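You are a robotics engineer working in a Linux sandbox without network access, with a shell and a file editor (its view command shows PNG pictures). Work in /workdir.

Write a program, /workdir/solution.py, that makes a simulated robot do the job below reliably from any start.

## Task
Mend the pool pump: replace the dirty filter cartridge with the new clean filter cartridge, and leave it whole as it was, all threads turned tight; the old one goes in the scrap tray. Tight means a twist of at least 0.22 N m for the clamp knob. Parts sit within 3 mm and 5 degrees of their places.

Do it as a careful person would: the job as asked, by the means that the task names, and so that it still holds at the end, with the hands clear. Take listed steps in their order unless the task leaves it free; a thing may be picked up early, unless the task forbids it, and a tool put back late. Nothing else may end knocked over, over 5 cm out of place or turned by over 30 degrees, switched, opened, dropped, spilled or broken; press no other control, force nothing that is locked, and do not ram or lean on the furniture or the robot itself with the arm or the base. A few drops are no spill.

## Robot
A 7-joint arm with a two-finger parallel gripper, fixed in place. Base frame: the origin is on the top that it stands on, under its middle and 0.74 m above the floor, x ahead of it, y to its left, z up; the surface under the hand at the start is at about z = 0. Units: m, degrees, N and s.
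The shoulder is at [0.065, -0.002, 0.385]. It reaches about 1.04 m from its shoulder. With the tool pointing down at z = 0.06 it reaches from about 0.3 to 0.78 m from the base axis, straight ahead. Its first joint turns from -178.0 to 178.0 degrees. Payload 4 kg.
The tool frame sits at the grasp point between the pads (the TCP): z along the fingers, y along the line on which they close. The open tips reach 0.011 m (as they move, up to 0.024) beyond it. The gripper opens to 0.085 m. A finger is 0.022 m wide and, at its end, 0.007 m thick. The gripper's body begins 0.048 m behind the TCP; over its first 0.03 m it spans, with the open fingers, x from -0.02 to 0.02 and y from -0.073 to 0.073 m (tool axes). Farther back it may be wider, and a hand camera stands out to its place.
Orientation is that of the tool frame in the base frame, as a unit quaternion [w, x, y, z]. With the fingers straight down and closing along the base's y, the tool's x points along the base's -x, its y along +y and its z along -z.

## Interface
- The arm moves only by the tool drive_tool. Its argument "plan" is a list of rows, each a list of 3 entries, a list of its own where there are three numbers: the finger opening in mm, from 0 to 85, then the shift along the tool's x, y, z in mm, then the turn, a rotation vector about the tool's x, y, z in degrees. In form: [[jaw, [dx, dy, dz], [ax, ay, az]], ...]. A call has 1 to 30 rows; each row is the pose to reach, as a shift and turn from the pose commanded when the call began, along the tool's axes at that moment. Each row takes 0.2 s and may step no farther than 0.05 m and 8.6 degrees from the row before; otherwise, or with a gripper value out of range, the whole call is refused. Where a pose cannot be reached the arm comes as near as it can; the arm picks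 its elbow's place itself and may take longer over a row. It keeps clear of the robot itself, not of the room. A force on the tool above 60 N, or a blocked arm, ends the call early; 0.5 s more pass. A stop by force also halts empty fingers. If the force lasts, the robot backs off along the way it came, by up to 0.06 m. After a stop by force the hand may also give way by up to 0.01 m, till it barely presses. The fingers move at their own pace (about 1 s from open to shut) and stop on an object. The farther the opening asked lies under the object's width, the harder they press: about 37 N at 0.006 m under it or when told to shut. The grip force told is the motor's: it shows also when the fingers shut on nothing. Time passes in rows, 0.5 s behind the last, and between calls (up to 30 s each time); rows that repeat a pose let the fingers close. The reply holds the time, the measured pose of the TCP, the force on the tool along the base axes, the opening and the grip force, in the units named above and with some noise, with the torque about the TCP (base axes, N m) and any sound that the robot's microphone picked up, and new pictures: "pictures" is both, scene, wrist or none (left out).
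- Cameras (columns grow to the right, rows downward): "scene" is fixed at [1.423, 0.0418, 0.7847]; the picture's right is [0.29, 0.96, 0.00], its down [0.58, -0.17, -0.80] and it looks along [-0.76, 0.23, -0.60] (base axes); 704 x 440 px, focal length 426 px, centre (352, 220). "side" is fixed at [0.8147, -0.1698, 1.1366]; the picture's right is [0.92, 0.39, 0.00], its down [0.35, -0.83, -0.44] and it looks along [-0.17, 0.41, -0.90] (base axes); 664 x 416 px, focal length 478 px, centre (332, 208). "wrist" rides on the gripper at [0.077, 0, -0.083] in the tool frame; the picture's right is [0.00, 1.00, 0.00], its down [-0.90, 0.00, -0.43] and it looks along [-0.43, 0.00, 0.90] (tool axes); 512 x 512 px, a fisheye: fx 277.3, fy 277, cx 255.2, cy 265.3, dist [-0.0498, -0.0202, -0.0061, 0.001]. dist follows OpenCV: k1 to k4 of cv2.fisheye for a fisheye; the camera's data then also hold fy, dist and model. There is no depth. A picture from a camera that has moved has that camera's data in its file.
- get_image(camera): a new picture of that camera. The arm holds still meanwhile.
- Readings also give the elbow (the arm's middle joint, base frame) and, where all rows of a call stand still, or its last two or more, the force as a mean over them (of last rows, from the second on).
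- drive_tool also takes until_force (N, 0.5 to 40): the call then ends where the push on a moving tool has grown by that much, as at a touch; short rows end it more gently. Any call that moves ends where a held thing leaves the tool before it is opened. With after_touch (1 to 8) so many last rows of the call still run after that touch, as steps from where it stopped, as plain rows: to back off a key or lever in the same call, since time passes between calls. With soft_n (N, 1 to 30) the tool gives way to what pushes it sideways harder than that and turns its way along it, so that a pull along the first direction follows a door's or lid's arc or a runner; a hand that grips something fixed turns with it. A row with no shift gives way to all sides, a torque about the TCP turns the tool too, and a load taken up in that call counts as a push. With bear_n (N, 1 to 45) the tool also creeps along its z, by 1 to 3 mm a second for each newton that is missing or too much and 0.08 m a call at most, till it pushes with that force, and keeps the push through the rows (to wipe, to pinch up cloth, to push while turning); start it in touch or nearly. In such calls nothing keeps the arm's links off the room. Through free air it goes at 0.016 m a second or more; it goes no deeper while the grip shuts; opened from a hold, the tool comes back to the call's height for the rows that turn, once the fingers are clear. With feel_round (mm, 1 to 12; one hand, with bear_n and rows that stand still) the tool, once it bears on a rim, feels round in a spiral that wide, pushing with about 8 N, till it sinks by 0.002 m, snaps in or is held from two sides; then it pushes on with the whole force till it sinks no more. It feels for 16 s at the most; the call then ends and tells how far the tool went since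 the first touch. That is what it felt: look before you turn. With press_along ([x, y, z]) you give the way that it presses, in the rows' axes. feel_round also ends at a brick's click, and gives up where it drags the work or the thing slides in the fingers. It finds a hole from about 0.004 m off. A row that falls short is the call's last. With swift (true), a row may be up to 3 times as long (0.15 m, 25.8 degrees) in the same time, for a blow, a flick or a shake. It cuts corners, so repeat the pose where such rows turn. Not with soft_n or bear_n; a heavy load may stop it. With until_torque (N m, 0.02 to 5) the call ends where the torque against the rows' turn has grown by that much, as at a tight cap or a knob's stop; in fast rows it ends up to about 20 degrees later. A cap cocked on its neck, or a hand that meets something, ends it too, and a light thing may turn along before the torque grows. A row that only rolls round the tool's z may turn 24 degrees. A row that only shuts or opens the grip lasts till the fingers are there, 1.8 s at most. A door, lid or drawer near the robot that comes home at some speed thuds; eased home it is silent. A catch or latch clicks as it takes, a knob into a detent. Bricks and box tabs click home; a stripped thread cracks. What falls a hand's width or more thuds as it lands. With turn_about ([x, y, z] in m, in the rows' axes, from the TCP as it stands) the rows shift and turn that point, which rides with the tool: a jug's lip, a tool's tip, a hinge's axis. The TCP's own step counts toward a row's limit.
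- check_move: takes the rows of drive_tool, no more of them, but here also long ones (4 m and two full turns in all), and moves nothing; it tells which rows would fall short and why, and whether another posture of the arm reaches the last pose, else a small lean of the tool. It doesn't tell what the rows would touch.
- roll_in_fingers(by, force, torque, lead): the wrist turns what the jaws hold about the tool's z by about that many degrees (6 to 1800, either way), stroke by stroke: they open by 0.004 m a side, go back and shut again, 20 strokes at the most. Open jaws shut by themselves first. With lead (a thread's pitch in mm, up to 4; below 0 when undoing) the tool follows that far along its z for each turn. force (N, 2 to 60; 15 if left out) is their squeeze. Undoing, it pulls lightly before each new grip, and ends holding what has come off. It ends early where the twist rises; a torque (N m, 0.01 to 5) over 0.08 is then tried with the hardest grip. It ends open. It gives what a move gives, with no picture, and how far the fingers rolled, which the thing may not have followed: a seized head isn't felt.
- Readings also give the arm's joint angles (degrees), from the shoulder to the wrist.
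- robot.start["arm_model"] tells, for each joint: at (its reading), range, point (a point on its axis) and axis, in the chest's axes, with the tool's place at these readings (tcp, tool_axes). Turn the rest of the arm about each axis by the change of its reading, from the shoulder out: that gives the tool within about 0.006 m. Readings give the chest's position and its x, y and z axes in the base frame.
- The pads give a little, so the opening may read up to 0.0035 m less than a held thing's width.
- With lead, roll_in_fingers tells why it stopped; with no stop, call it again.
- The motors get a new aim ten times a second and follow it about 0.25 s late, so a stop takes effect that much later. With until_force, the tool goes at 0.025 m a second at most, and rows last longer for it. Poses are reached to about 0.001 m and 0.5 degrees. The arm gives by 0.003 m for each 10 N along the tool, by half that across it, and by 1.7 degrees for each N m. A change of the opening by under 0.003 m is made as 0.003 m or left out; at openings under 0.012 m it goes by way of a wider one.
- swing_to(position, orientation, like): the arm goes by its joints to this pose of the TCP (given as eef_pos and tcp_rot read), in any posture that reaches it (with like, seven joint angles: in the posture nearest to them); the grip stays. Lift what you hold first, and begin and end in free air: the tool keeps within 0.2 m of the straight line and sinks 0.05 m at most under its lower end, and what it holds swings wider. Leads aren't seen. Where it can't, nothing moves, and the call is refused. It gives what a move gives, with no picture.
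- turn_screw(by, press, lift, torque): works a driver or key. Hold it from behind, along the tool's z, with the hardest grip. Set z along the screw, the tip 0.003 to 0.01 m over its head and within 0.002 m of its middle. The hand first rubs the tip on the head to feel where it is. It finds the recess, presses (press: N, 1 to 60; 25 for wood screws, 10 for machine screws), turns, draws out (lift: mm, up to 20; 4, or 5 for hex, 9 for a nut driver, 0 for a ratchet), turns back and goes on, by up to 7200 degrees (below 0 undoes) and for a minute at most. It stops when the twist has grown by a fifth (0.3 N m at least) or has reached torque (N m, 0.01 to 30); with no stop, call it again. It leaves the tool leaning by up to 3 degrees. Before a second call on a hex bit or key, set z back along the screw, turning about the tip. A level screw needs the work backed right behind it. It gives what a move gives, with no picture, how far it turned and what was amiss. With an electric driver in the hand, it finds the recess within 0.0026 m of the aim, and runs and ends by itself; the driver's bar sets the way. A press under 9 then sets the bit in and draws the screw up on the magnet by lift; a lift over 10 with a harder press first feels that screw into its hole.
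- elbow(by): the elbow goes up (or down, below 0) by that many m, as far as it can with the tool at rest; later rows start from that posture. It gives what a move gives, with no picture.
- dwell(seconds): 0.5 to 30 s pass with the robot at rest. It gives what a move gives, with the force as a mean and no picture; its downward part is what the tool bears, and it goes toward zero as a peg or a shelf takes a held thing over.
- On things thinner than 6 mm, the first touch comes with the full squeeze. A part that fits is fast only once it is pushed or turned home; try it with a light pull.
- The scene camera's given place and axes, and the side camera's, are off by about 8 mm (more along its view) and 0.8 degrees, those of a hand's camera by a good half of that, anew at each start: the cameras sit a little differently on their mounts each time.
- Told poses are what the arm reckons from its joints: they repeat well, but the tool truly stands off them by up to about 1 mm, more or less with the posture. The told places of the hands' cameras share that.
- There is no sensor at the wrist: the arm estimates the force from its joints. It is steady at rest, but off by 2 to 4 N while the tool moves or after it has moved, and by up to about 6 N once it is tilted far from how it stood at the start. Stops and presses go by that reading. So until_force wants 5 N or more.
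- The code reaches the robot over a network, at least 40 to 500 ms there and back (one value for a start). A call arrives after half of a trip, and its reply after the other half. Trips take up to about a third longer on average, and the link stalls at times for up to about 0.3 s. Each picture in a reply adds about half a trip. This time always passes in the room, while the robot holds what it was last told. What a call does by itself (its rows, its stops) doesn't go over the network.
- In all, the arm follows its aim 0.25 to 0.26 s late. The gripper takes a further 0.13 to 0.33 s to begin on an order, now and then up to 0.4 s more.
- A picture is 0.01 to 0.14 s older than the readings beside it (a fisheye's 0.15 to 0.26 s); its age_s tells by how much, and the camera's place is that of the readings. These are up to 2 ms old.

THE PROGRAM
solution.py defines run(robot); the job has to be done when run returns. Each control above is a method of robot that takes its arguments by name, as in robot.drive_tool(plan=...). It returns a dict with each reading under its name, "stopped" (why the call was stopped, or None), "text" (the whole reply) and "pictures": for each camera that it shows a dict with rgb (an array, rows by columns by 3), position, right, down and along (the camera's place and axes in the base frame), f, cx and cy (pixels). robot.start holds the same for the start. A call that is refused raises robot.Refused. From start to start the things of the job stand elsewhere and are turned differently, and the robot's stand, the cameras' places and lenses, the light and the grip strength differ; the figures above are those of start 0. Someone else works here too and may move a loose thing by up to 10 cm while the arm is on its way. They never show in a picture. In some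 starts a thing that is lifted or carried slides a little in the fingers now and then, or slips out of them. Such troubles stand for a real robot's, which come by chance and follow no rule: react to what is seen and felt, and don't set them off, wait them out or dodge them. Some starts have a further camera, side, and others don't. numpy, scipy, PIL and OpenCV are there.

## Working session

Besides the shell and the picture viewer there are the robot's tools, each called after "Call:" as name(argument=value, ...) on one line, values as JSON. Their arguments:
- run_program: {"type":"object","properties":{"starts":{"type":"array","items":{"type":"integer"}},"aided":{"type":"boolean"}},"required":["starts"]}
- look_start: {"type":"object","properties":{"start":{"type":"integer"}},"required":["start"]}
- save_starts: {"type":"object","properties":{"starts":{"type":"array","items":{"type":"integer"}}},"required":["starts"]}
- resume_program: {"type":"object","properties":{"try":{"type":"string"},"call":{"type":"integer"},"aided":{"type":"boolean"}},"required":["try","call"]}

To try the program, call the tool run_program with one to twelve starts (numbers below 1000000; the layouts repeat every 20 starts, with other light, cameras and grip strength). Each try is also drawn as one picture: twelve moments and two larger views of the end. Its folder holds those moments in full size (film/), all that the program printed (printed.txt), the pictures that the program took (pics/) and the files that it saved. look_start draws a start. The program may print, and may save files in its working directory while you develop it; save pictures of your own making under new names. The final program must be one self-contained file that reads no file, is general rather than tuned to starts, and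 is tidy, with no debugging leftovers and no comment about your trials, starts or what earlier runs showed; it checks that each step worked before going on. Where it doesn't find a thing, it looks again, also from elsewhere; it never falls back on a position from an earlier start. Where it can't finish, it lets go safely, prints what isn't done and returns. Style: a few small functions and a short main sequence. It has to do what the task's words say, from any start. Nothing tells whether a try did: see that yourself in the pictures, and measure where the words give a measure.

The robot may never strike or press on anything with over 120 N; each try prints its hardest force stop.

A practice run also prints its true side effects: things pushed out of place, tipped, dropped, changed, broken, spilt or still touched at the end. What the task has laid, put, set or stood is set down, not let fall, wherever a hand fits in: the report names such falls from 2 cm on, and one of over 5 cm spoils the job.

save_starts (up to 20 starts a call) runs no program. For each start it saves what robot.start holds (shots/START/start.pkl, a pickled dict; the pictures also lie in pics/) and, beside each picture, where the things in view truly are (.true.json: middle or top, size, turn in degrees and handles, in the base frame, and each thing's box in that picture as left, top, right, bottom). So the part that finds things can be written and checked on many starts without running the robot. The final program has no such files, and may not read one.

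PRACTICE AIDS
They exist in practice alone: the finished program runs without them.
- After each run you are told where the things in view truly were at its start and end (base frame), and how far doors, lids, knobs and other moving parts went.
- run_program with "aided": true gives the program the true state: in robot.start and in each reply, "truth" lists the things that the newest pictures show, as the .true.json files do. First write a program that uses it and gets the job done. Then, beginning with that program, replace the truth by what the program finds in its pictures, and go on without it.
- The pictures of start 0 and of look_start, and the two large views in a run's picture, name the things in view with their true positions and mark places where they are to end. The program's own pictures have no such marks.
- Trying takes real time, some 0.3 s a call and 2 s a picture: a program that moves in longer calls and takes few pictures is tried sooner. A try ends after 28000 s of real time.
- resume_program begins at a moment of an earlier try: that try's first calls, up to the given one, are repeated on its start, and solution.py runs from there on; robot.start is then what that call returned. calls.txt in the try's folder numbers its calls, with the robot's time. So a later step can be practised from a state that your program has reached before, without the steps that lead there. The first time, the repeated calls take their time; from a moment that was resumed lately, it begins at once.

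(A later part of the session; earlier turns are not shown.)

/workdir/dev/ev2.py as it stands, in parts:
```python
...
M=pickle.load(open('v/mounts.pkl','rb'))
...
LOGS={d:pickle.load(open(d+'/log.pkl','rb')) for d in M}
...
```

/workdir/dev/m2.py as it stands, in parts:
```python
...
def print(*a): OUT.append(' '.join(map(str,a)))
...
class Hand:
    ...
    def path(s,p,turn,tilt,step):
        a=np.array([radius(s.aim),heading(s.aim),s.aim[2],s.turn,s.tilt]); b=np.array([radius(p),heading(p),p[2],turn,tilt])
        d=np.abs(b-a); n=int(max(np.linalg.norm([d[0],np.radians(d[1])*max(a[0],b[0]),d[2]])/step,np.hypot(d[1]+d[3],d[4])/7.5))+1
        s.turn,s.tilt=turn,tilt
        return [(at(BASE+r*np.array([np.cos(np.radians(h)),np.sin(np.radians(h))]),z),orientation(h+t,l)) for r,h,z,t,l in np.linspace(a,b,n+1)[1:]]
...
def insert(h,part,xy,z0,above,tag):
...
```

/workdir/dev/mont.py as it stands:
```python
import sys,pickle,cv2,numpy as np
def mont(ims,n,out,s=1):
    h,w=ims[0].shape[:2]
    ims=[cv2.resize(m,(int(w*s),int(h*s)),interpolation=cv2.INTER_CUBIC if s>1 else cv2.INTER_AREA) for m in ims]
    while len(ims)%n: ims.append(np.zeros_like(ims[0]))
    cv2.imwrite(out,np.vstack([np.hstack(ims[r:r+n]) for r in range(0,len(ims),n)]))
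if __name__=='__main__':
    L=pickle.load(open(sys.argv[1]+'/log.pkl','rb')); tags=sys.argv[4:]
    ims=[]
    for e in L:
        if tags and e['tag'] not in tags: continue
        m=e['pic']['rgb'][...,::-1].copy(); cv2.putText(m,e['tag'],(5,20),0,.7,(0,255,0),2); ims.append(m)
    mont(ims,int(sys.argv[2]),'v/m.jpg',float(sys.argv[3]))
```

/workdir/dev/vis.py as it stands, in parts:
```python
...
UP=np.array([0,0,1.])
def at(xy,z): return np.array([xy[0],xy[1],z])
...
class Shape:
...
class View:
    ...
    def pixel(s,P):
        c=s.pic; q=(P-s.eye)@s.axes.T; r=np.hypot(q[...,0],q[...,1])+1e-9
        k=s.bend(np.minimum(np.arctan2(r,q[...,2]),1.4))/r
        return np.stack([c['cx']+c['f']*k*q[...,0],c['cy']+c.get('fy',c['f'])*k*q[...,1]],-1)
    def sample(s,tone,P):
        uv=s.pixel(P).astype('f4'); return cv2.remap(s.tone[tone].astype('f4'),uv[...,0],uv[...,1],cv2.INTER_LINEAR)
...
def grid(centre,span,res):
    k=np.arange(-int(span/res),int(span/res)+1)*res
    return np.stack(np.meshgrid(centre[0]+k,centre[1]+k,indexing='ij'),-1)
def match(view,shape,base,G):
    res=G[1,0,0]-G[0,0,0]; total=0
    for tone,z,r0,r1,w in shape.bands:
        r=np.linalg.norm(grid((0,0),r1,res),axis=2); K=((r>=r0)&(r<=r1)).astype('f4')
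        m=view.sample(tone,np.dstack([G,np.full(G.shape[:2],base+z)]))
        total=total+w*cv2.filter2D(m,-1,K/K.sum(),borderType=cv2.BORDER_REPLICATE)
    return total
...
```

View /workdir/v/m.jpg

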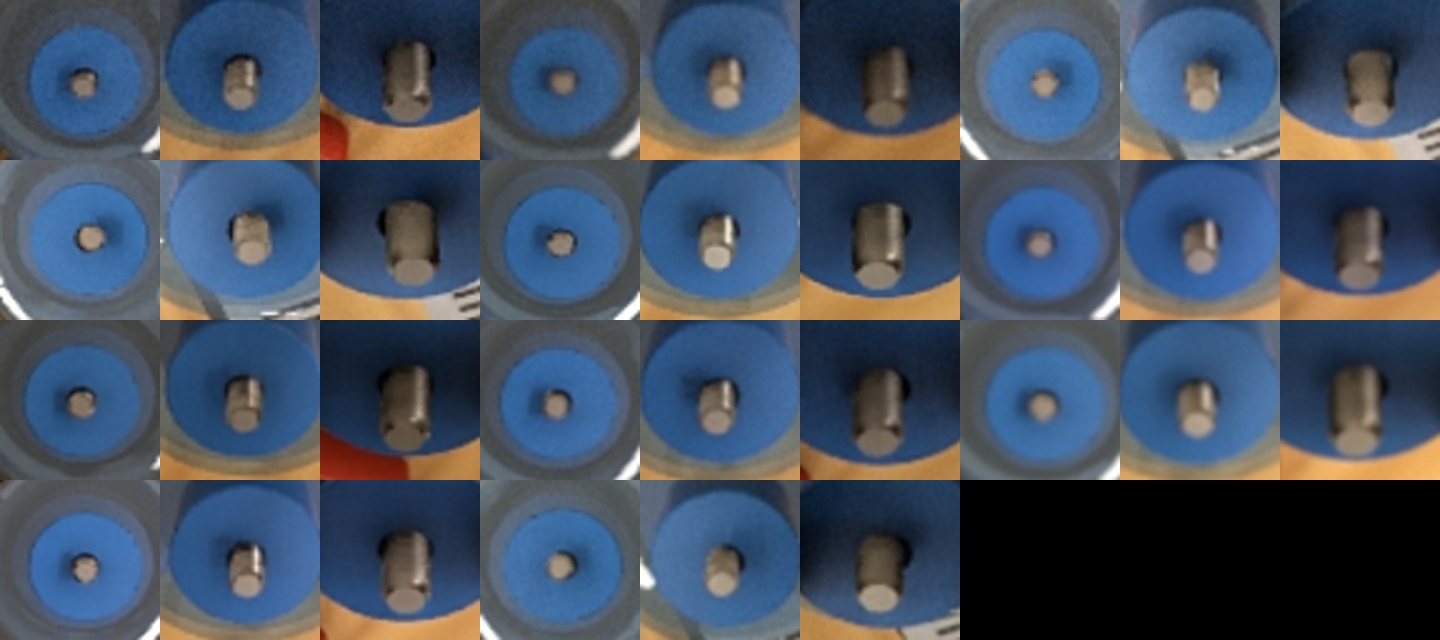

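```bash
cd /workdir && for d in runs/008_start{1,3,4,5,9,12,16}; do echo $d; grep -h -E "gripforce|TWIST|stroke [6-9]|STOP" $d/out.txt | cut -c1-150; done; grep -h -B2 -A2 -E "SHORT" runs/00[78]*/out.txt | head -20; sed -n 1,12p runs/008_start1/calls.txt | cut -c1-250; ls runs/008_start1
```

```text
runs/008_start1
gripforce 27.9
stroke 6 -140.0 [-0.13, -0.2, -0.07] [-2.2, -0.8, 1.8]
   STOP 371.4 stopped in row 5: the torque grew by the amount asked; the commanded pose is now the measured one
stroke 7 61.72076628800767 [-0.18, -0.49, -0.35] [-0.9, 0.0, 0.4]
TWIST 6 knob [-119.0] [-123.0] [-123.0] lag 0.44 relax 0.38 Mz -0.16 0.35 -0.13 d 0.48 0.51
TWIST 6 knob [-123.0] [-128.0] [-128.0] lag 0.55 relax 0.65 Mz 0.14 0.42 -0.08 d 0.5 0.28
TWIST 6 knob [-128.0] [-132.0] [-132.0] lag 0.56 relax 0.65 Mz 0.0 0.44 -0.14 d 0.58 0.44
TWIST 6 knob [-132.0] [-137.0] [-137.0] lag 0.77 relax 0.68 Mz -0.24 0.63 -0.08 d 0.71 0.87
TWIST 6 knob [-137.0] [-140.0] [-140.0] lag 0.83 relax 0.99 Mz -0.14 0.48 -0.11 d 0.59 0.62
TWIST 12 knob [-140.0] [-141.0] [-141.0] lag 0.77 relax 0.87 Mz 0.31 0.75 0.02 d 0.73 0.44
TWIST 25 knob [-141.0] [-142.0] [-142.0] lag 0.2 relax 0.04 Mz -0.37 -0.26 -0.12 d -0.14 0.11
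runs/008_start3
gripforce 29.5
stroke 6 -140.0 [0.39, -0.36, 0.02] [-1.8, -3.2, 0.4]
   STOP 452.8 stopped in row 5: the torque grew by the amount asked; the commanded pose is now the measured one
stroke 7 41.572537234775155 [0.15, -0.69, -0.19] [-0.9, -1.8, 0.9]
TWIST 6 knob [-41.0] [-46.0] [-46.0] lag 0.44 relax 0.44 Mz 0.3 0.62 0.14 d 0.48 0.32
TWIST 6 knob [-46.0] [-50.0] [-50.0] lag 0.53 relax 0.48 Mz -0.13 0.77 0.09 d 0.68 0.9
TWIST 6 knob [-50.0] [-55.0] [-55.0] lag 0.57 relax 0.44 Mz 0.14 0.9 0.07 d 0.83 0.76
TWIST 6 knob [-55.0] [-59.0] [-59.0] lag 0.48 relax 0.52 Mz -0.3 0.35 0.02 d 0.33 0.65
TWIST 6 knob [-59.0] [-60.0] [-60.0] lag 0.91 relax 0.23 Mz -0.06 0.9 0.01 d 0.89 0.96
TWIST 12 knob [-60.0] [-64.0] [-64.0] lag 1.23 relax 0.87 Mz -0.03 1.14 0.17 d 0.97 1.17
TWIST 25 knob [-64.0] [-64.0] [-64.0] lag 0.46 relax 0.2 Mz -0.06 0.58 0.09 d 0.49 0.64
runs/008_start4
gripforce 44.0
stroke 6 -140.0 [-0.43, -0.02, -0.01] [-4.8, 5.0, -1.3]
   STOP 387.4 stopped in row 4: the torque grew by the amount asked; the commanded pose is now the measured one
stroke 7 68.54121488388941 [0.1, 0.38, -0.11] [-2.5, -0.6, 2.7]
TWIST 6 knob [-121.0] [-126.0] [-126.0] lag 0.3 relax 0.15 Mz -0.06 0.4 -0.02 d 0.42 0.46
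TWIST 6 knob [-126.0] [-131.0] [-131.0] lag 0.17 relax 0.1 Mz 0.3 0.56 0.14 d 0.42 0.26
TWIST 6 knob [-131.0] [-136.0] [-136.0] lag 0.31 relax 0.09 Mz 0.56 0.61 0.0 d 0.61 0.05
TWIST 6 knob [-136.0] [-141.0] [-142.0] lag 0.45 relax 0.69 Mz 0.18 0.93 0.21 d 0.72 0.75
TWIST 6 knob [-142.0] [-145.0] [-145.0] lag 0.72 relax 0.23 Mz -0.62 0.19 0.19 d 0.0 0.81
TWIST 12 knob [-145.0] [-151.0] [-151.0] lag 1.43 relax 1.35 Mz 0.16 0.94 0.25 d 0.69 0.78
TWIST 25 knob [-151.0] [-160.0] [-161.0] lag 1.28 relax -0.1 Mz 0.19 1.06 0.0 d 1.06 0.87
runs/008_start5
gripforce 26.2
stroke 6 -140.0 [0.11, -0.14, 0.21] [-3.9, 0.5, 1.8]
   STOP 359.4 stopped in row 5: the torque grew by the amount asked; the commanded pose is now the measured one
stroke 7 63.466009688644135 [-0.43, -0.54, -0.21] [-1.6, 0.6, 1.4]
TWIST 6 knob [-116.0] [-120.0] [-120.0] lag 0.3 relax 0.36 Mz 0.07 0.23 -0.1 d 0.33 0.16
TWIST 6 knob [-120.0] [-120.0] [-120.0] lag 0.49 relax 0.12 Mz 0.08 0.39 0.0 d 0.39 0.31
TWIST 6 knob [-120.0] [-123.0] [-123.0] lag 0.42 relax 0.35 Mz -0.08 0.47 0.1 d 0.37 0.55
TWIST 6 knob [-123.0] [-126.0] [-126.0] lag 0.49 relax 0.62 Mz 0.01 0.35 -0.1 d 0.45 0.34
TWIST 6 knob [-126.0] [-127.0] [-127.0] lag 0.43 relax 0.33 Mz 0.15 0.48 -0.05 d 0.53 0.33
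TWIST 12 knob [-127.0] [-128.0] [-128.0] lag 0.38 relax 0.35 Mz -0.08 0.4 -0.02 d 0.42 0.48
TWIST 25 knob [-128.0] [-133.0] [-133.0] lag 0.57 relax 0.58 Mz -0.25 0.72 0.01 d 0.71 0.97
runs/008_start9
gripforce 33.6
stroke 6 -140.0 [0.34, 0.22, 0.03] [1.2, -2.2, 0.6]
   STOP 389.0 stopped in row 5: the torque grew by the amount asked; the commanded pose is now the measured one
stroke 7 58.652137250736445 [0.38, -0.57, -0.36] [-0.7, -2.6, 1.2]
TWIST 6 knob [172.0] [172.0] [172.0] lag 0.31 relax 0.13 Mz -0.36 0.24 0.04 d 0.2 0.6
TWIST 6 knob [172.0] [172.0] [172.0] lag 0.22 relax 0.11 Mz -0.07 0.17 -0.01 d 0.18 0.24
TWIST 6 knob [172.0] [172.0] [172.0] lag 0.41 relax 0.4 Mz 0.13 0.42 0.07 d 0.35 0.29
TWIST 6 knob [172.0] [171.0] [171.0] lag 0.46 relax 0.44 Mz -0.25 0.48 0.18 d 0.3 0.73
TWIST 6 knob [171.0] [171.0] [171.0] lag -0.09 relax -0.1 Mz 0.08 -0.15 0.08 d -0.23 -0.23
TWIST 12 knob [171.0] [171.0] [171.0] lag 0.74 relax 0.15 Mz 0.27 0.86 0.15 d 0.71 0.59
TWIST 25 knob [171.0] [163.0] [163.0] lag 0.79 relax 0.83 Mz 0.3 0.81 -0.02 d 0.83 0.51
runs/008_start12
gripforce 25.0
   STOP 186.6 stopped in row 7: the held thing left the tool; the commanded pose is now the measured one
runs/008_start16
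gripforce 44.4
stroke 6 -140.0 [-0.11, -0.12, 0.02] [0.5, 2.1, 0.2]
   STOP 399.2 stopped in row 5: the torque grew by the amount asked; the commanded pose is now the measured one
stroke 7 63.31690569200754 [0.1, -0.41, -0.33] [-1.7, 0.6, 3.1]
TWIST 6 knob [-165.0] [-170.0] [-170.0] lag 0.34 relax 0.04 Mz -0.19 0.25 -0.03 d 0.28 0.44
TWIST 6 knob [-170.0] [-175.0] [-176.0] lag 0.46 relax 0.54 Mz 0.3 0.49 -0.02 d 0.51 0.19
TWIST 6 knob [-176.0] [179.0] [179.0] lag 0.23 relax 0.44 Mz -0.29 -0.24 -0.06 d -0.18 0.05
TWIST 6 knob [179.0] [177.0] [177.0] lag 0.88 relax 0.73 Mz 0.04 0.82 -0.11 d 0.93 0.78
TWIST 6 knob [177.0] [177.0] [177.0] lag 1.01 relax 0.79 Mz 0.05 0.49 -0.01 d 0.5 0.44
TWIST 12 knob [177.0] [172.0] [172.0] lag 1.09 relax 0.87 Mz 0.29 0.63 0.03 d 0.6 0.34
TWIST 25 knob [172.0] [161.0] [161.0] lag 1.12 relax 1.12 Mz -0.16 1.05 -0.08 d 1.13 1.21
   FEEL None
K2felt t 338.3 w 0.0444 turn 0 rel [ -1.3  -2.  -11.2] ([0.265, 0.512, 0.18], -8.0, 1)
   SHORT [0.265  0.513  0.1905] [0.2696 0.5063 0.181 ] [37.7, 62.4, -63.7, 81.0, 57.0, 71.5, 101.5]
stroke 0 -140.0 [0.02, -0.23, 0.06] [-5.2, 8.7, 3.1]
do t 356.3 w 0.0448 turn -140 rel [-0.2  1.  -5.7] ([0.265, 0.513, 0.178], -62.0, 0)
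1 1.2 s drive_tool
2 4.0 s drive_tool
3 6.9 s drive_tool
4 6.9 s get_image
5 8.1 s drive_tool
6 8.2 s get_image
7 12.0 s drive_tool
8 12.0 s get_image
9 15.8 s drive_tool
10 15.9 s get_image
11 19.7 s drive_tool
12 19.7 s get_image
calls.txt
film
film.png
log.pkl
out.txt
pics
printed.txt
solution.py
```

```bash
cd /workdir && python - <<'E'
import sys; sys.path.insert(0,'dev')
from ev2 import *
for a,b in [('K2over','K2near'),('K2near','K2touch'),('D2near','D2touch'),('Nnear','Ntouch'),('K2hover','K2at'),('K2at','K2grip'),('D2hover','D2at')]:
    A=[];B=[]
    for d in M:
        T={e['tag']:e for e in LOGS[d]}
        if a in T and b in T and not d.endswith(('7_start2','7_start6')): A.append((T[a]['p']-T[a]['aim'])[:2]*1e3); B.append((T[b]['p']-T[b]['aim'])[:2]*1e3)
    A=np.array(A);B=np.array(B); print(a,b,'sd',A.std(),B.std(),'max',np.abs(A).max(),np.abs(B).max(),'corr',np.corrcoef(A.ravel(),B.ravel())[0,1])
# tilt errors
for tag in ['K2grip','K2near','K2touch','D2grip','D2near','Ngrip','Nnear']:
    print(tag,np.array([np.degrees(np.arccos(-e['R'][2,2])) for d in M for e in LOGS[d] if e['tag']==tag]))
for tag,n in [('K2near','clamp knob'),('D2near','filter dome'),('Nnear','clean filter cartridge')]:
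    print(tag,[e['truth'][n]['tilt'] for d in M for e in LOGS[d] if e['tag']==tag and n in e['truth']])
for d in M:
    t=LOGS[d][0]['truth']; K=np.array(t['clamp knob']['centre'][:2])-[.06,0]; print(d[9:],'r %.2f h %.0f'%(np.hypot(*K),np.degrees(np.arctan2(K[1],K[0]))),end='; ')
print()
for i in range(20):
    s=pickle.load(open(f'shots/{i}/start.pkl','rb')); print(i,s['eef_pos'],s['joint angles'],s['pictures']['scene']['position'])
E
```

```text
K2over K2near sd 0.3627211968808353 0.3623380864453519 max 1.0000000000000009 0.899999999999998 corr 0.2074651367686542
K2near K2touch sd 0.3623380864453519 0.34928498393146934 max 0.899999999999998 0.7999999999999952 corr -0.06057768596920853
D2near D2touch sd 0.4061198509471454 0.3664241622309548 max 0.7999999999999674 0.8000000000000229 corr 0.2929868763277954
Nnear Ntouch sd 0.43930500667406525 0.46294948128519303 max 1.0000000000000009 1.3000000000000096 corr 0.3288380613646812
K2hover K2at sd 0.3867019870933175 0.4088602043078731 max 0.9766952966368814 0.899999999999998 corr 0.5663490303457906
K2at K2grip sd 0.4088602043078731 0.4088058490557927 max 0.899999999999998 0.7999999999999952 corr 0.904407373545373
D2hover D2at sd 0.3796561287378015 0.3623380864453673 max 0.8528137423857024 0.8000000000000229 corr 0.5957854496973175
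K2grip [0.1 0.  0.2 0.1 0.1 0.1 0.1 0.2 0.3 0.  0.3 0.2 0.  0.  0.3 0.2 0.2]
K2near [0.  0.1 0.2 0.1 0.3 0.1 0.1 0.2 0.  0.1 0.2 0.2 0.  0.1 0.3 0.2 0.1]
K2touch [0.  0.1 0.2 0.1 0.2 0.3 0.1 0.1 0.1 0.1 0.1 0.1 0.2 0.  0.2 0.1 0.2]
D2grip [0.1 0.3 0.3 0.1 0.2 2.5 0.2 0.2 0.2 0.2 0.1 0.3 0.1 0.3 0.2 0.2 0.3]
D2near [0.3 0.1 0.  0.2 0.2 0.3 0.2 0.2 0.1 0.1 0.1 0.2 0.2 0.2 0.1 0.1 0.3]
Ngrip [23.1 21.7  0.1  0.1  0.2  0.1 11.4  0.2  0.1  0.  13.7 18.1 18.3  0.2 12.6 15.7  0.3]
Nnear [23.1 21.8  0.3  0.2  0.1  0.5 11.4  0.2  0.2  0.1 13.6 18.1 18.1  0.1 12.5 15.6  0.1]
K2near [0, 0, 0, 1, 0, 0, 0, 0, 0, 0, 1, 1, 1, 0, 0, 0, 0]
D2near [0, 0, 0, 0, 0, 0, 0, 0, 0, 0, 0, 0, 0, 0, 0, 0, 1]
Nnear [0, 0, 0, 0, 0, 0, 0, 0, 0, 0, 0, 0, 0, 0, 0, 0, 0]
start0 r 0.52 h 32; start10 r 0.51 h 70; start13 r 0.54 h 67; start18 r 0.51 h -18; start2 r 0.43 h -12; start6 r 0.54 h 67; start1 r 0.47 h -15; start11 r 0.43 h -12; start12 r 0.47 h -15; start15 r 0.54 h 67; start16 r 0.54 h 67; start17 r 0.44 h 39; start19 r 0.43 h -12; start3 r 0.55 h 68; start4 r 0.47 h -15; start5 r 0.47 h -15; start8 r 0.52 h 32; start9 r 0.54 h 67; 
0 [0.204, 0.3159, 0.4653] [64.8, 4.7, -0.6, 90.7, 0.0, 84.6, 114.6] [1.4 0.  0.8]
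1 [0.4889, 0.2378, 0.4408] [13.5, 27.1, -26.8, 67.6, 11.9, 87.8, 141.9] [ 0.6 -0.8  0.9]
2 [0.3589, -0.2875, 0.4694] [-25.9, 14.0, 24.5, 79.5, -5.8, 87.6, -130.0] [ 0.6 -0.8  0.9]
3 [-0.0762, 0.3683, 0.4293] [84.2, 14.2, -33.5, 88.4, 8.0, 79.8, 61.7] [1.2 0.5 0.7]
4 [0.4389, 0.0746, 0.4152] [-36.0, 22.9, -67.2, 91.0, 21.4, 80.5, 146.8] [ 0.7 -0.9  0.7]
5 [0.4395, -0.1352, 0.4551] [-1.3, 12.5, 23.9, 84.0, -5.1, 84.6, -154.8] [ 0.9 -1.2  1.1]
6 [0.475, 0.1726, 0.389] [-7.3, 26.8, -46.6, 83.7, 19.7, 77.7, 139.7] [-0.2  1.   0.8]
7 [0.4603, 0.1735, 0.375] [-8.0, 25.8, -47.1, 88.0, 19.3, 74.5, 138.5] [1.5 0.  0.8]
8 [0.5414, -0.0415, 0.3644] [24.6, 30.7, 49.1, 82.3, -23.4, 77.6, -154.6] [ 1.5 -0.4  1. ]
9 [0.2767, 0.3651, 0.3933] [56.5, 17.0, -3.6, 88.7, 1.0, 74.4, 119.8] [-0.2  1.   0.8]
10 [0.1797, 0.4233, 0.4017] [70.3, 18.8, -5.3, 84.6, 1.7, 76.7, 104.4] [1.1 0.6 1.2]
11 [0.5175, -0.1441, 0.3653] [9.7, 28.9, 44.1, 82.8, -20.3, 76.4, -144.4] [ 0.8 -1.   0.8]
12 [0.2929, -0.3547, 0.4413] [-52.3, 15.4, 6.2, 81.9, -1.7, 82.8, -121.5] [ 0.6 -1.   0.7]
13 [0.4435, 0.1738, 0.3612] [-6.1, 23.4, -43.4, 92.6, 16.8, 70.7, 139.5] [-0.3  0.9  0.8]
14 [0.5102, -0.0515, 0.428] [27.0, 24.5, 52.9, 79.6, -19.4, 85.3, -155.1] [ 0.5 -0.9  0.9]
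15 [0.44, 0.3189, 0.4065] [35.7, 26.4, -6.8, 72.3, 3.0, 81.4, 137.7] [-0.1  0.9  0.9]
16 [0.4786, 0.2576, 0.3926] [17.6, 27.7, -23.0, 74.9, 10.7, 79.4, 139.8] [0.  1.  0.9]
17 [0.5003, 0.2124, 0.44] [7.6, 27.8, -31.6, 67.9, 14.1, 88.0, 143.3] [ 1.4 -0.2  1. ]
18 [0.4543, -0.2241, 0.3815] [-10.6, 22.0, 28.0, 85.7, -10.5, 74.9, -140.3] [ 0.7 -1.1  0.8]
19 [0.3457, -0.303, 0.4631] [-32.9, 14.2, 18.8, 80.1, -4.5, 86.5, -128.5] [ 0.8 -0.9  0.8]
```

```bash
cd /workdir && cat > dev/ev3.py <<'E'
import sys,pickle,json,glob; sys.path.insert(0,'dev')
from vis import *
np.set_printoptions(precision=2,suppress=True,linewidth=220)
G=grid((.2,.1),.75,.004); r=np.linalg.norm(G-[.06,0],axis=2); ok=(r>.2)&(r<.8)
VS=[];K=[]
for i in range(20):
    s=pickle.load(open(f'shots/{i}/start.pkl','rb')); VS.append({k:View(p) for k,p in s['pictures'].items()})
    T={}
    for f in glob.glob(f'shots/{i}/pics/*.true.json'): T.update({t['name']:t for t in json.load(open(f))['things']})
    K.append(np.array(T['clamp knob']['centre'][:2]))
def test(bands):
    sh=Shape('p',bands); print(bands)
    S=[{k:match(v,sh,0,G) for k,v in V.items()} for V in VS]
    for cams in (['scene'],['wrist'],['side'],['scene','wrist'],['scene','wrist','side']):
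        t=[];f=[]
        for s,k in zip(S,K):
            m=sum(np.maximum(s[c],0) for c in cams)/len(cams); d=np.linalg.norm(G-k,axis=2); t.append(m[d<.04].max()); f.append(m[(d>.06)&ok].max())
        t=np.array(t);f=np.array(f); print('  ',cams,'wins',(t>f).sum(),'true min %.2f med %.2f'%(t.min(),np.median(t)),'false max %.2f med %.2f'%(f.max(),np.median(f)),'margin min %.2f'%(t-f).min())
if __name__=='__main__':
    test((('dark',.176,0,.016,1),('dark',.176,.029,.036,-1)))
    test((('dark',.176,0,.016,.5),('dark',.176,.032,.04,-.3),('cool',.125,0,.04,.5),('cool',.125,.06,.075,-.5)))
    test((('dark',.176,0,.016,.5),('dark',.176,.032,.06,-.5),('cool',.12,0,.042,.7),('cool',.12,.06,.09,-.7),('wood',.12,0,.04,-.5)))
E
python dev/ev3.py; python - <<'E'
import sys; sys.path.insert(0,'/workdir/dev')
import os; os.chdir('/workdir')
from ev3 import *
from mont import mont
ims=[]
for i in (1,3,5,6,9,10,13,18):
  for c in ('scene','wrist'):
    v=VS[i][c]; u=v.pixel(at(K[i],.1)).astype(int); h=55
    cr=lambda m: np.pad(m,((99,99),(99,99),(0,0)))[u[1]+99-h:u[1]+99+h,u[0]+99-h:u[0]+99+h]
    ims+= [cr(v.pic['rgb'][...,::-1]), cr((np.dstack([v.tone['cool'],v.tone['wood']*.5,v.tone['dark']])*255).astype('u1'))]
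mont(ims,8,'v/m.jpg',1.8)
E
```

```text
(('dark', 0.176, 0, 0.016, 1), ('dark', 0.176, 0.029, 0.036, -1))
   ['scene'] wins 19 true min 0.81 med 0.92 false max 0.86 med 0.77 margin min -0.05
   ['wrist'] wins 14 true min 0.43 med 0.87 false max 0.87 med 0.72 margin min -0.40
   ['side'] wins 12 true min 0.49 med 0.98 false max 1.00 med 0.90 margin min -0.30
   ['scene', 'wrist'] wins 19 true min 0.43 med 0.71 false max 0.60 med 0.43 margin min -0.01
   ['scene', 'wrist', 'side'] wins 20 true min 0.42 med 0.71 false max 0.46 med 0.38 margin min 0.11
(('dark', 0.176, 0, 0.016, 0.5), ('dark', 0.176, 0.032, 0.04, -0.3), ('cool', 0.125, 0, 0.04, 0.5), ('cool', 0.125, 0.06, 0.075, -0.5))
   ['scene'] wins 20 true min 0.68 med 0.86 false max 0.61 med 0.52 margin min 0.22
   ['wrist'] wins 20 true min 0.45 med 0.76 false max 0.57 med 0.41 margin min 0.08
   ['side'] wins 19 true min 0.52 med 0.75 false max 0.73 med 0.49 margin min -0.10
   ['scene', 'wrist'] wins 20 true min 0.45 med 0.71 false max 0.46 med 0.29 margin min 0.13
   ['scene', 'wrist', 'side'] wins 20 true min 0.42 med 0.69 false max 0.49 med 0.27 margin min 0.15
(('dark', 0.176, 0, 0.016, 0.5), ('dark', 0.176, 0.032, 0.06, -0.5), ('cool', 0.12, 0, 0.042, 0.7), ('cool', 0.12, 0.06, 0.09, -0.7), ('wood', 0.12, 0, 0.04, -0.5))
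   ['scene'] wins 20 true min 0.70 med 0.98 false max 0.68 med 0.54 margin min 0.26
   ['wrist'] wins 20 true min 0.47 med 0.86 false max 0.60 med 0.34 margin min 0.14
   ['side'] wins 19 true min 0.53 med 0.80 false max 0.86 med 0.45 margin min -0.13
   ['scene', 'wrist'] wins 20 true min 0.44 med 0.82 false max 0.45 med 0.27 margin min 0.20
   ['scene', 'wrist', 'side'] wins 20 true min 0.43 med 0.78 false max 0.51 med 0.24 margin min 0.20
```

View /workdir/v/m.jpg

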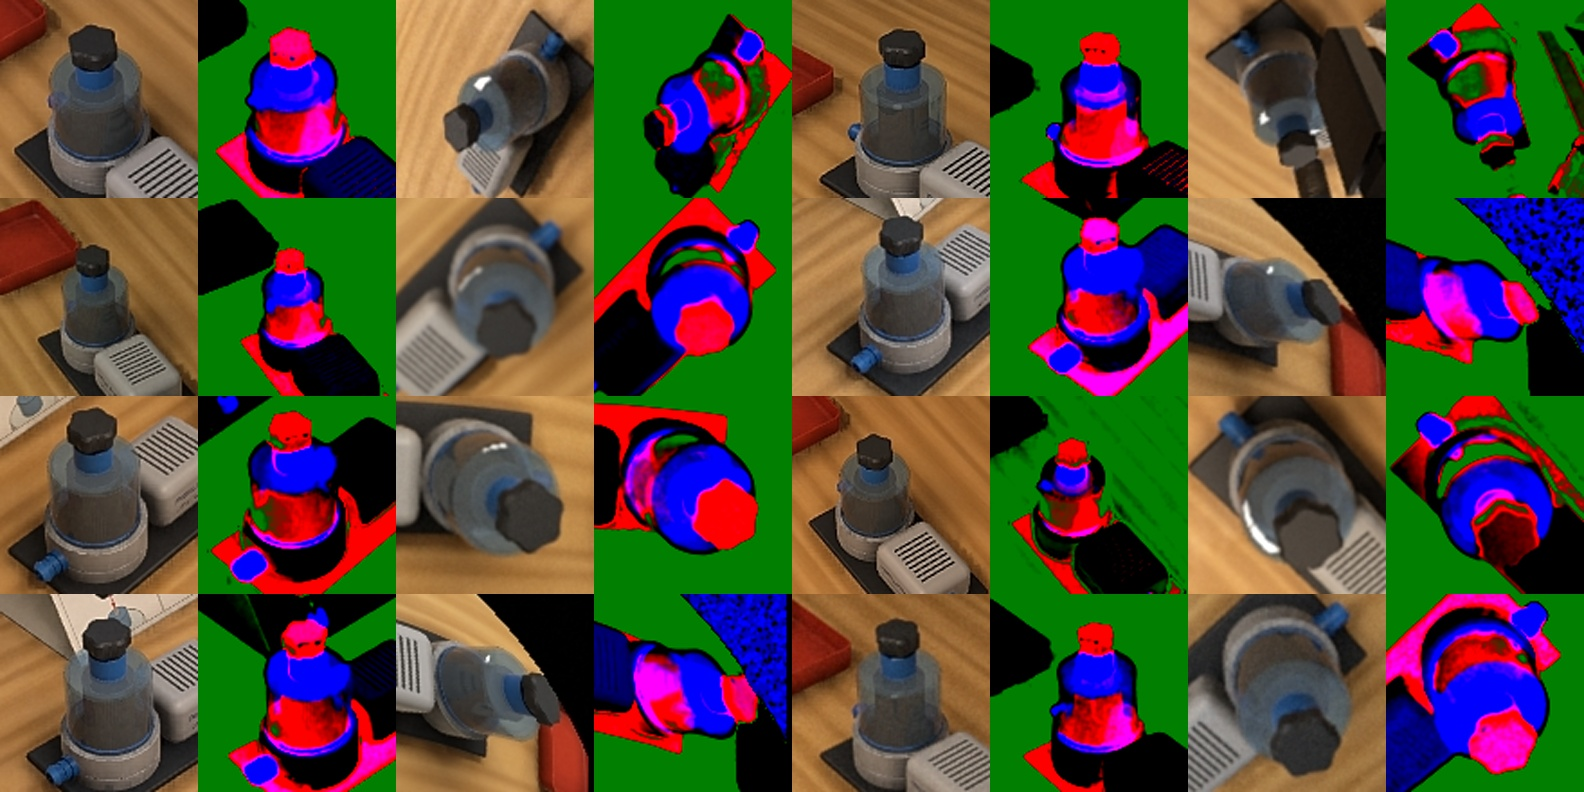

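```bash
cd /workdir && cat > dev/col.py <<'E'
import sys; sys.path.insert(0,'dev')
from ev2 import *
np.set_printoptions(precision=2)
def ring(v,c,r0,r1):
    G=grid(c,r1,.001); r=np.linalg.norm(G-c[:2],axis=2); v.tone['raw']=v.pic['rgb']
    return np.median(v.sample('raw',np.dstack([G,np.full(r.shape,c[2])]))[(r>=r0)&(r<=r1)],0)
rows={}
for d in M:
    T={e['tag']:e for e in LOGS[d]}
    for nm,tag,name,dz,r0,r1 in [('knobT','K1left','clamp knob',.012,0,.015),('knobP','survey','clamp knob',.012,0,.015),('knobC','cal','clamp knob',.012,0,.015),('shoulder','survey','filter dome',.025,.032,.04),('old','Ohover','dirty filter cartridge',.047,.015,.025),('oldT','Oleft','dirty filter cartridge',.047,.015,.025),('new','Nhover','clean filter cartridge',.047,.015,.025),('newS','survey','clean filter cartridge',.047,.015,.025),('neck','D1left','filter dome',.057,.008,.016),('bowl','Nlook','pool pump',0,.046,.05),('tray','survey','scrap tray',-.014,0,.04)]:
        if tag not in T or name not in T[tag]['truth']: continue
        e=T[tag]; v=View(e['pic'],M[d]); c=np.array(e['truth'][name]['centre'])+dz*UP
        if nm=='bowl': c=at(T['D1hover']['truth']['filter dome']['centre'],.059)
        w=np.median(e['pic']['rgb'][v.tone['wood']>.5],0); x=ring(v,c,r0,r1); rows.setdefault(nm,[]).append((w,x))
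def f(x): return np.stack([(x[:,2]-x[:,0])/(x[:,2]+x[:,0]+10),(x[:,0]-x[:,1])/(x[:,0]+x[:,1]+10)],1)
W=np.array([r[0] for r in rows['knobP']]); ref=W.mean(0); print('wood',W.mean(0),f(W).min(0),f(W).max(0),W.mean(1).min(),W.mean(1).max())
for nm,R in rows.items():
    w=np.array([r[0] for r in R]); x=np.array([r[1] for r in R]); y=x/w*ref
    print('%-9s raw'%nm,f(x).min(0),f(x).max(0),' bal',f(y).min(0),f(y).max(0),'light %.2f %.2f'%((x.mean(1)/w.mean(1)).min(),(x.mean(1)/w.mean(1)).max()))
from ev3 import VS
for c in ('scene','side','wrist'):
    W=np.array([np.median(V[c].pic['rgb'][V[c].tone['wood']>.5],0) for V in VS]); print(c,f(W).min(0),f(W).max(0),W.mean(1).min(),W.mean(1).max())
E
python dev/col.py
```

```text
wood [175.39 124.61  69.28] [-0.48  0.14] [-0.37  0.19] 109.0 137.66666666666666
knobT     raw [-0.12  0.01] [-0.01  0.06]  bal [-0.1   0.02] [-0.02  0.06] light 0.42 0.59
knobP     raw [-0.12  0.  ] [0.   0.06]  bal [-0.07  0.03] [-0.04  0.04] light 0.49 0.56
knobC     raw [-0.12  0.01] [-0.01  0.06]  bal [-0.07  0.02] [-0.04  0.04] light 0.35 0.48
shoulder  raw [-0.   -0.05] [0.1  0.01]  bal [ 0.03 -0.03] [ 0.08 -0.02] light 0.64 0.76
old       raw [-0.01 -0.05] [0.09 0.  ]  bal [ 0.02 -0.04] [ 0.08 -0.02] light 0.61 0.75
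oldT      raw [-0.   -0.05] [ 0.09 -0.  ]  bal [ 0.04 -0.05] [ 0.11 -0.03] light 0.63 0.91
new       raw [ 0.35 -0.3 ] [ 0.49 -0.2 ]  bal [ 0.33 -0.28] [ 0.46 -0.18] light 0.64 0.96
newS      raw [ 0.23 -0.33] [ 0.52 -0.05]  bal [ 0.22 -0.32] [ 0.51 -0.05] light 0.02 1.18
neck      raw [ 0.38 -0.34] [ 0.53 -0.22]  bal [ 0.4  -0.33] [ 0.52 -0.22] light 0.65 1.04
bowl      raw [-0.08  0.01] [-0.02  0.05]  bal [-0.08  0.01] [-0.01  0.04] light 0.79 1.37
tray      raw [-0.71  0.5 ] [-0.63  0.55]  bal [-0.68  0.51] [-0.66  0.54] light 0.61 0.70
scene [-0.46  0.14] [-0.39  0.18] 101.0 132.66666666666666
side [-0.48  0.15] [-0.36  0.2 ] 104.33333333333333 136.66666666666666
wrist [-0.47  0.12] [-0.33  0.2 ] 94.66666666666667 141.0
```

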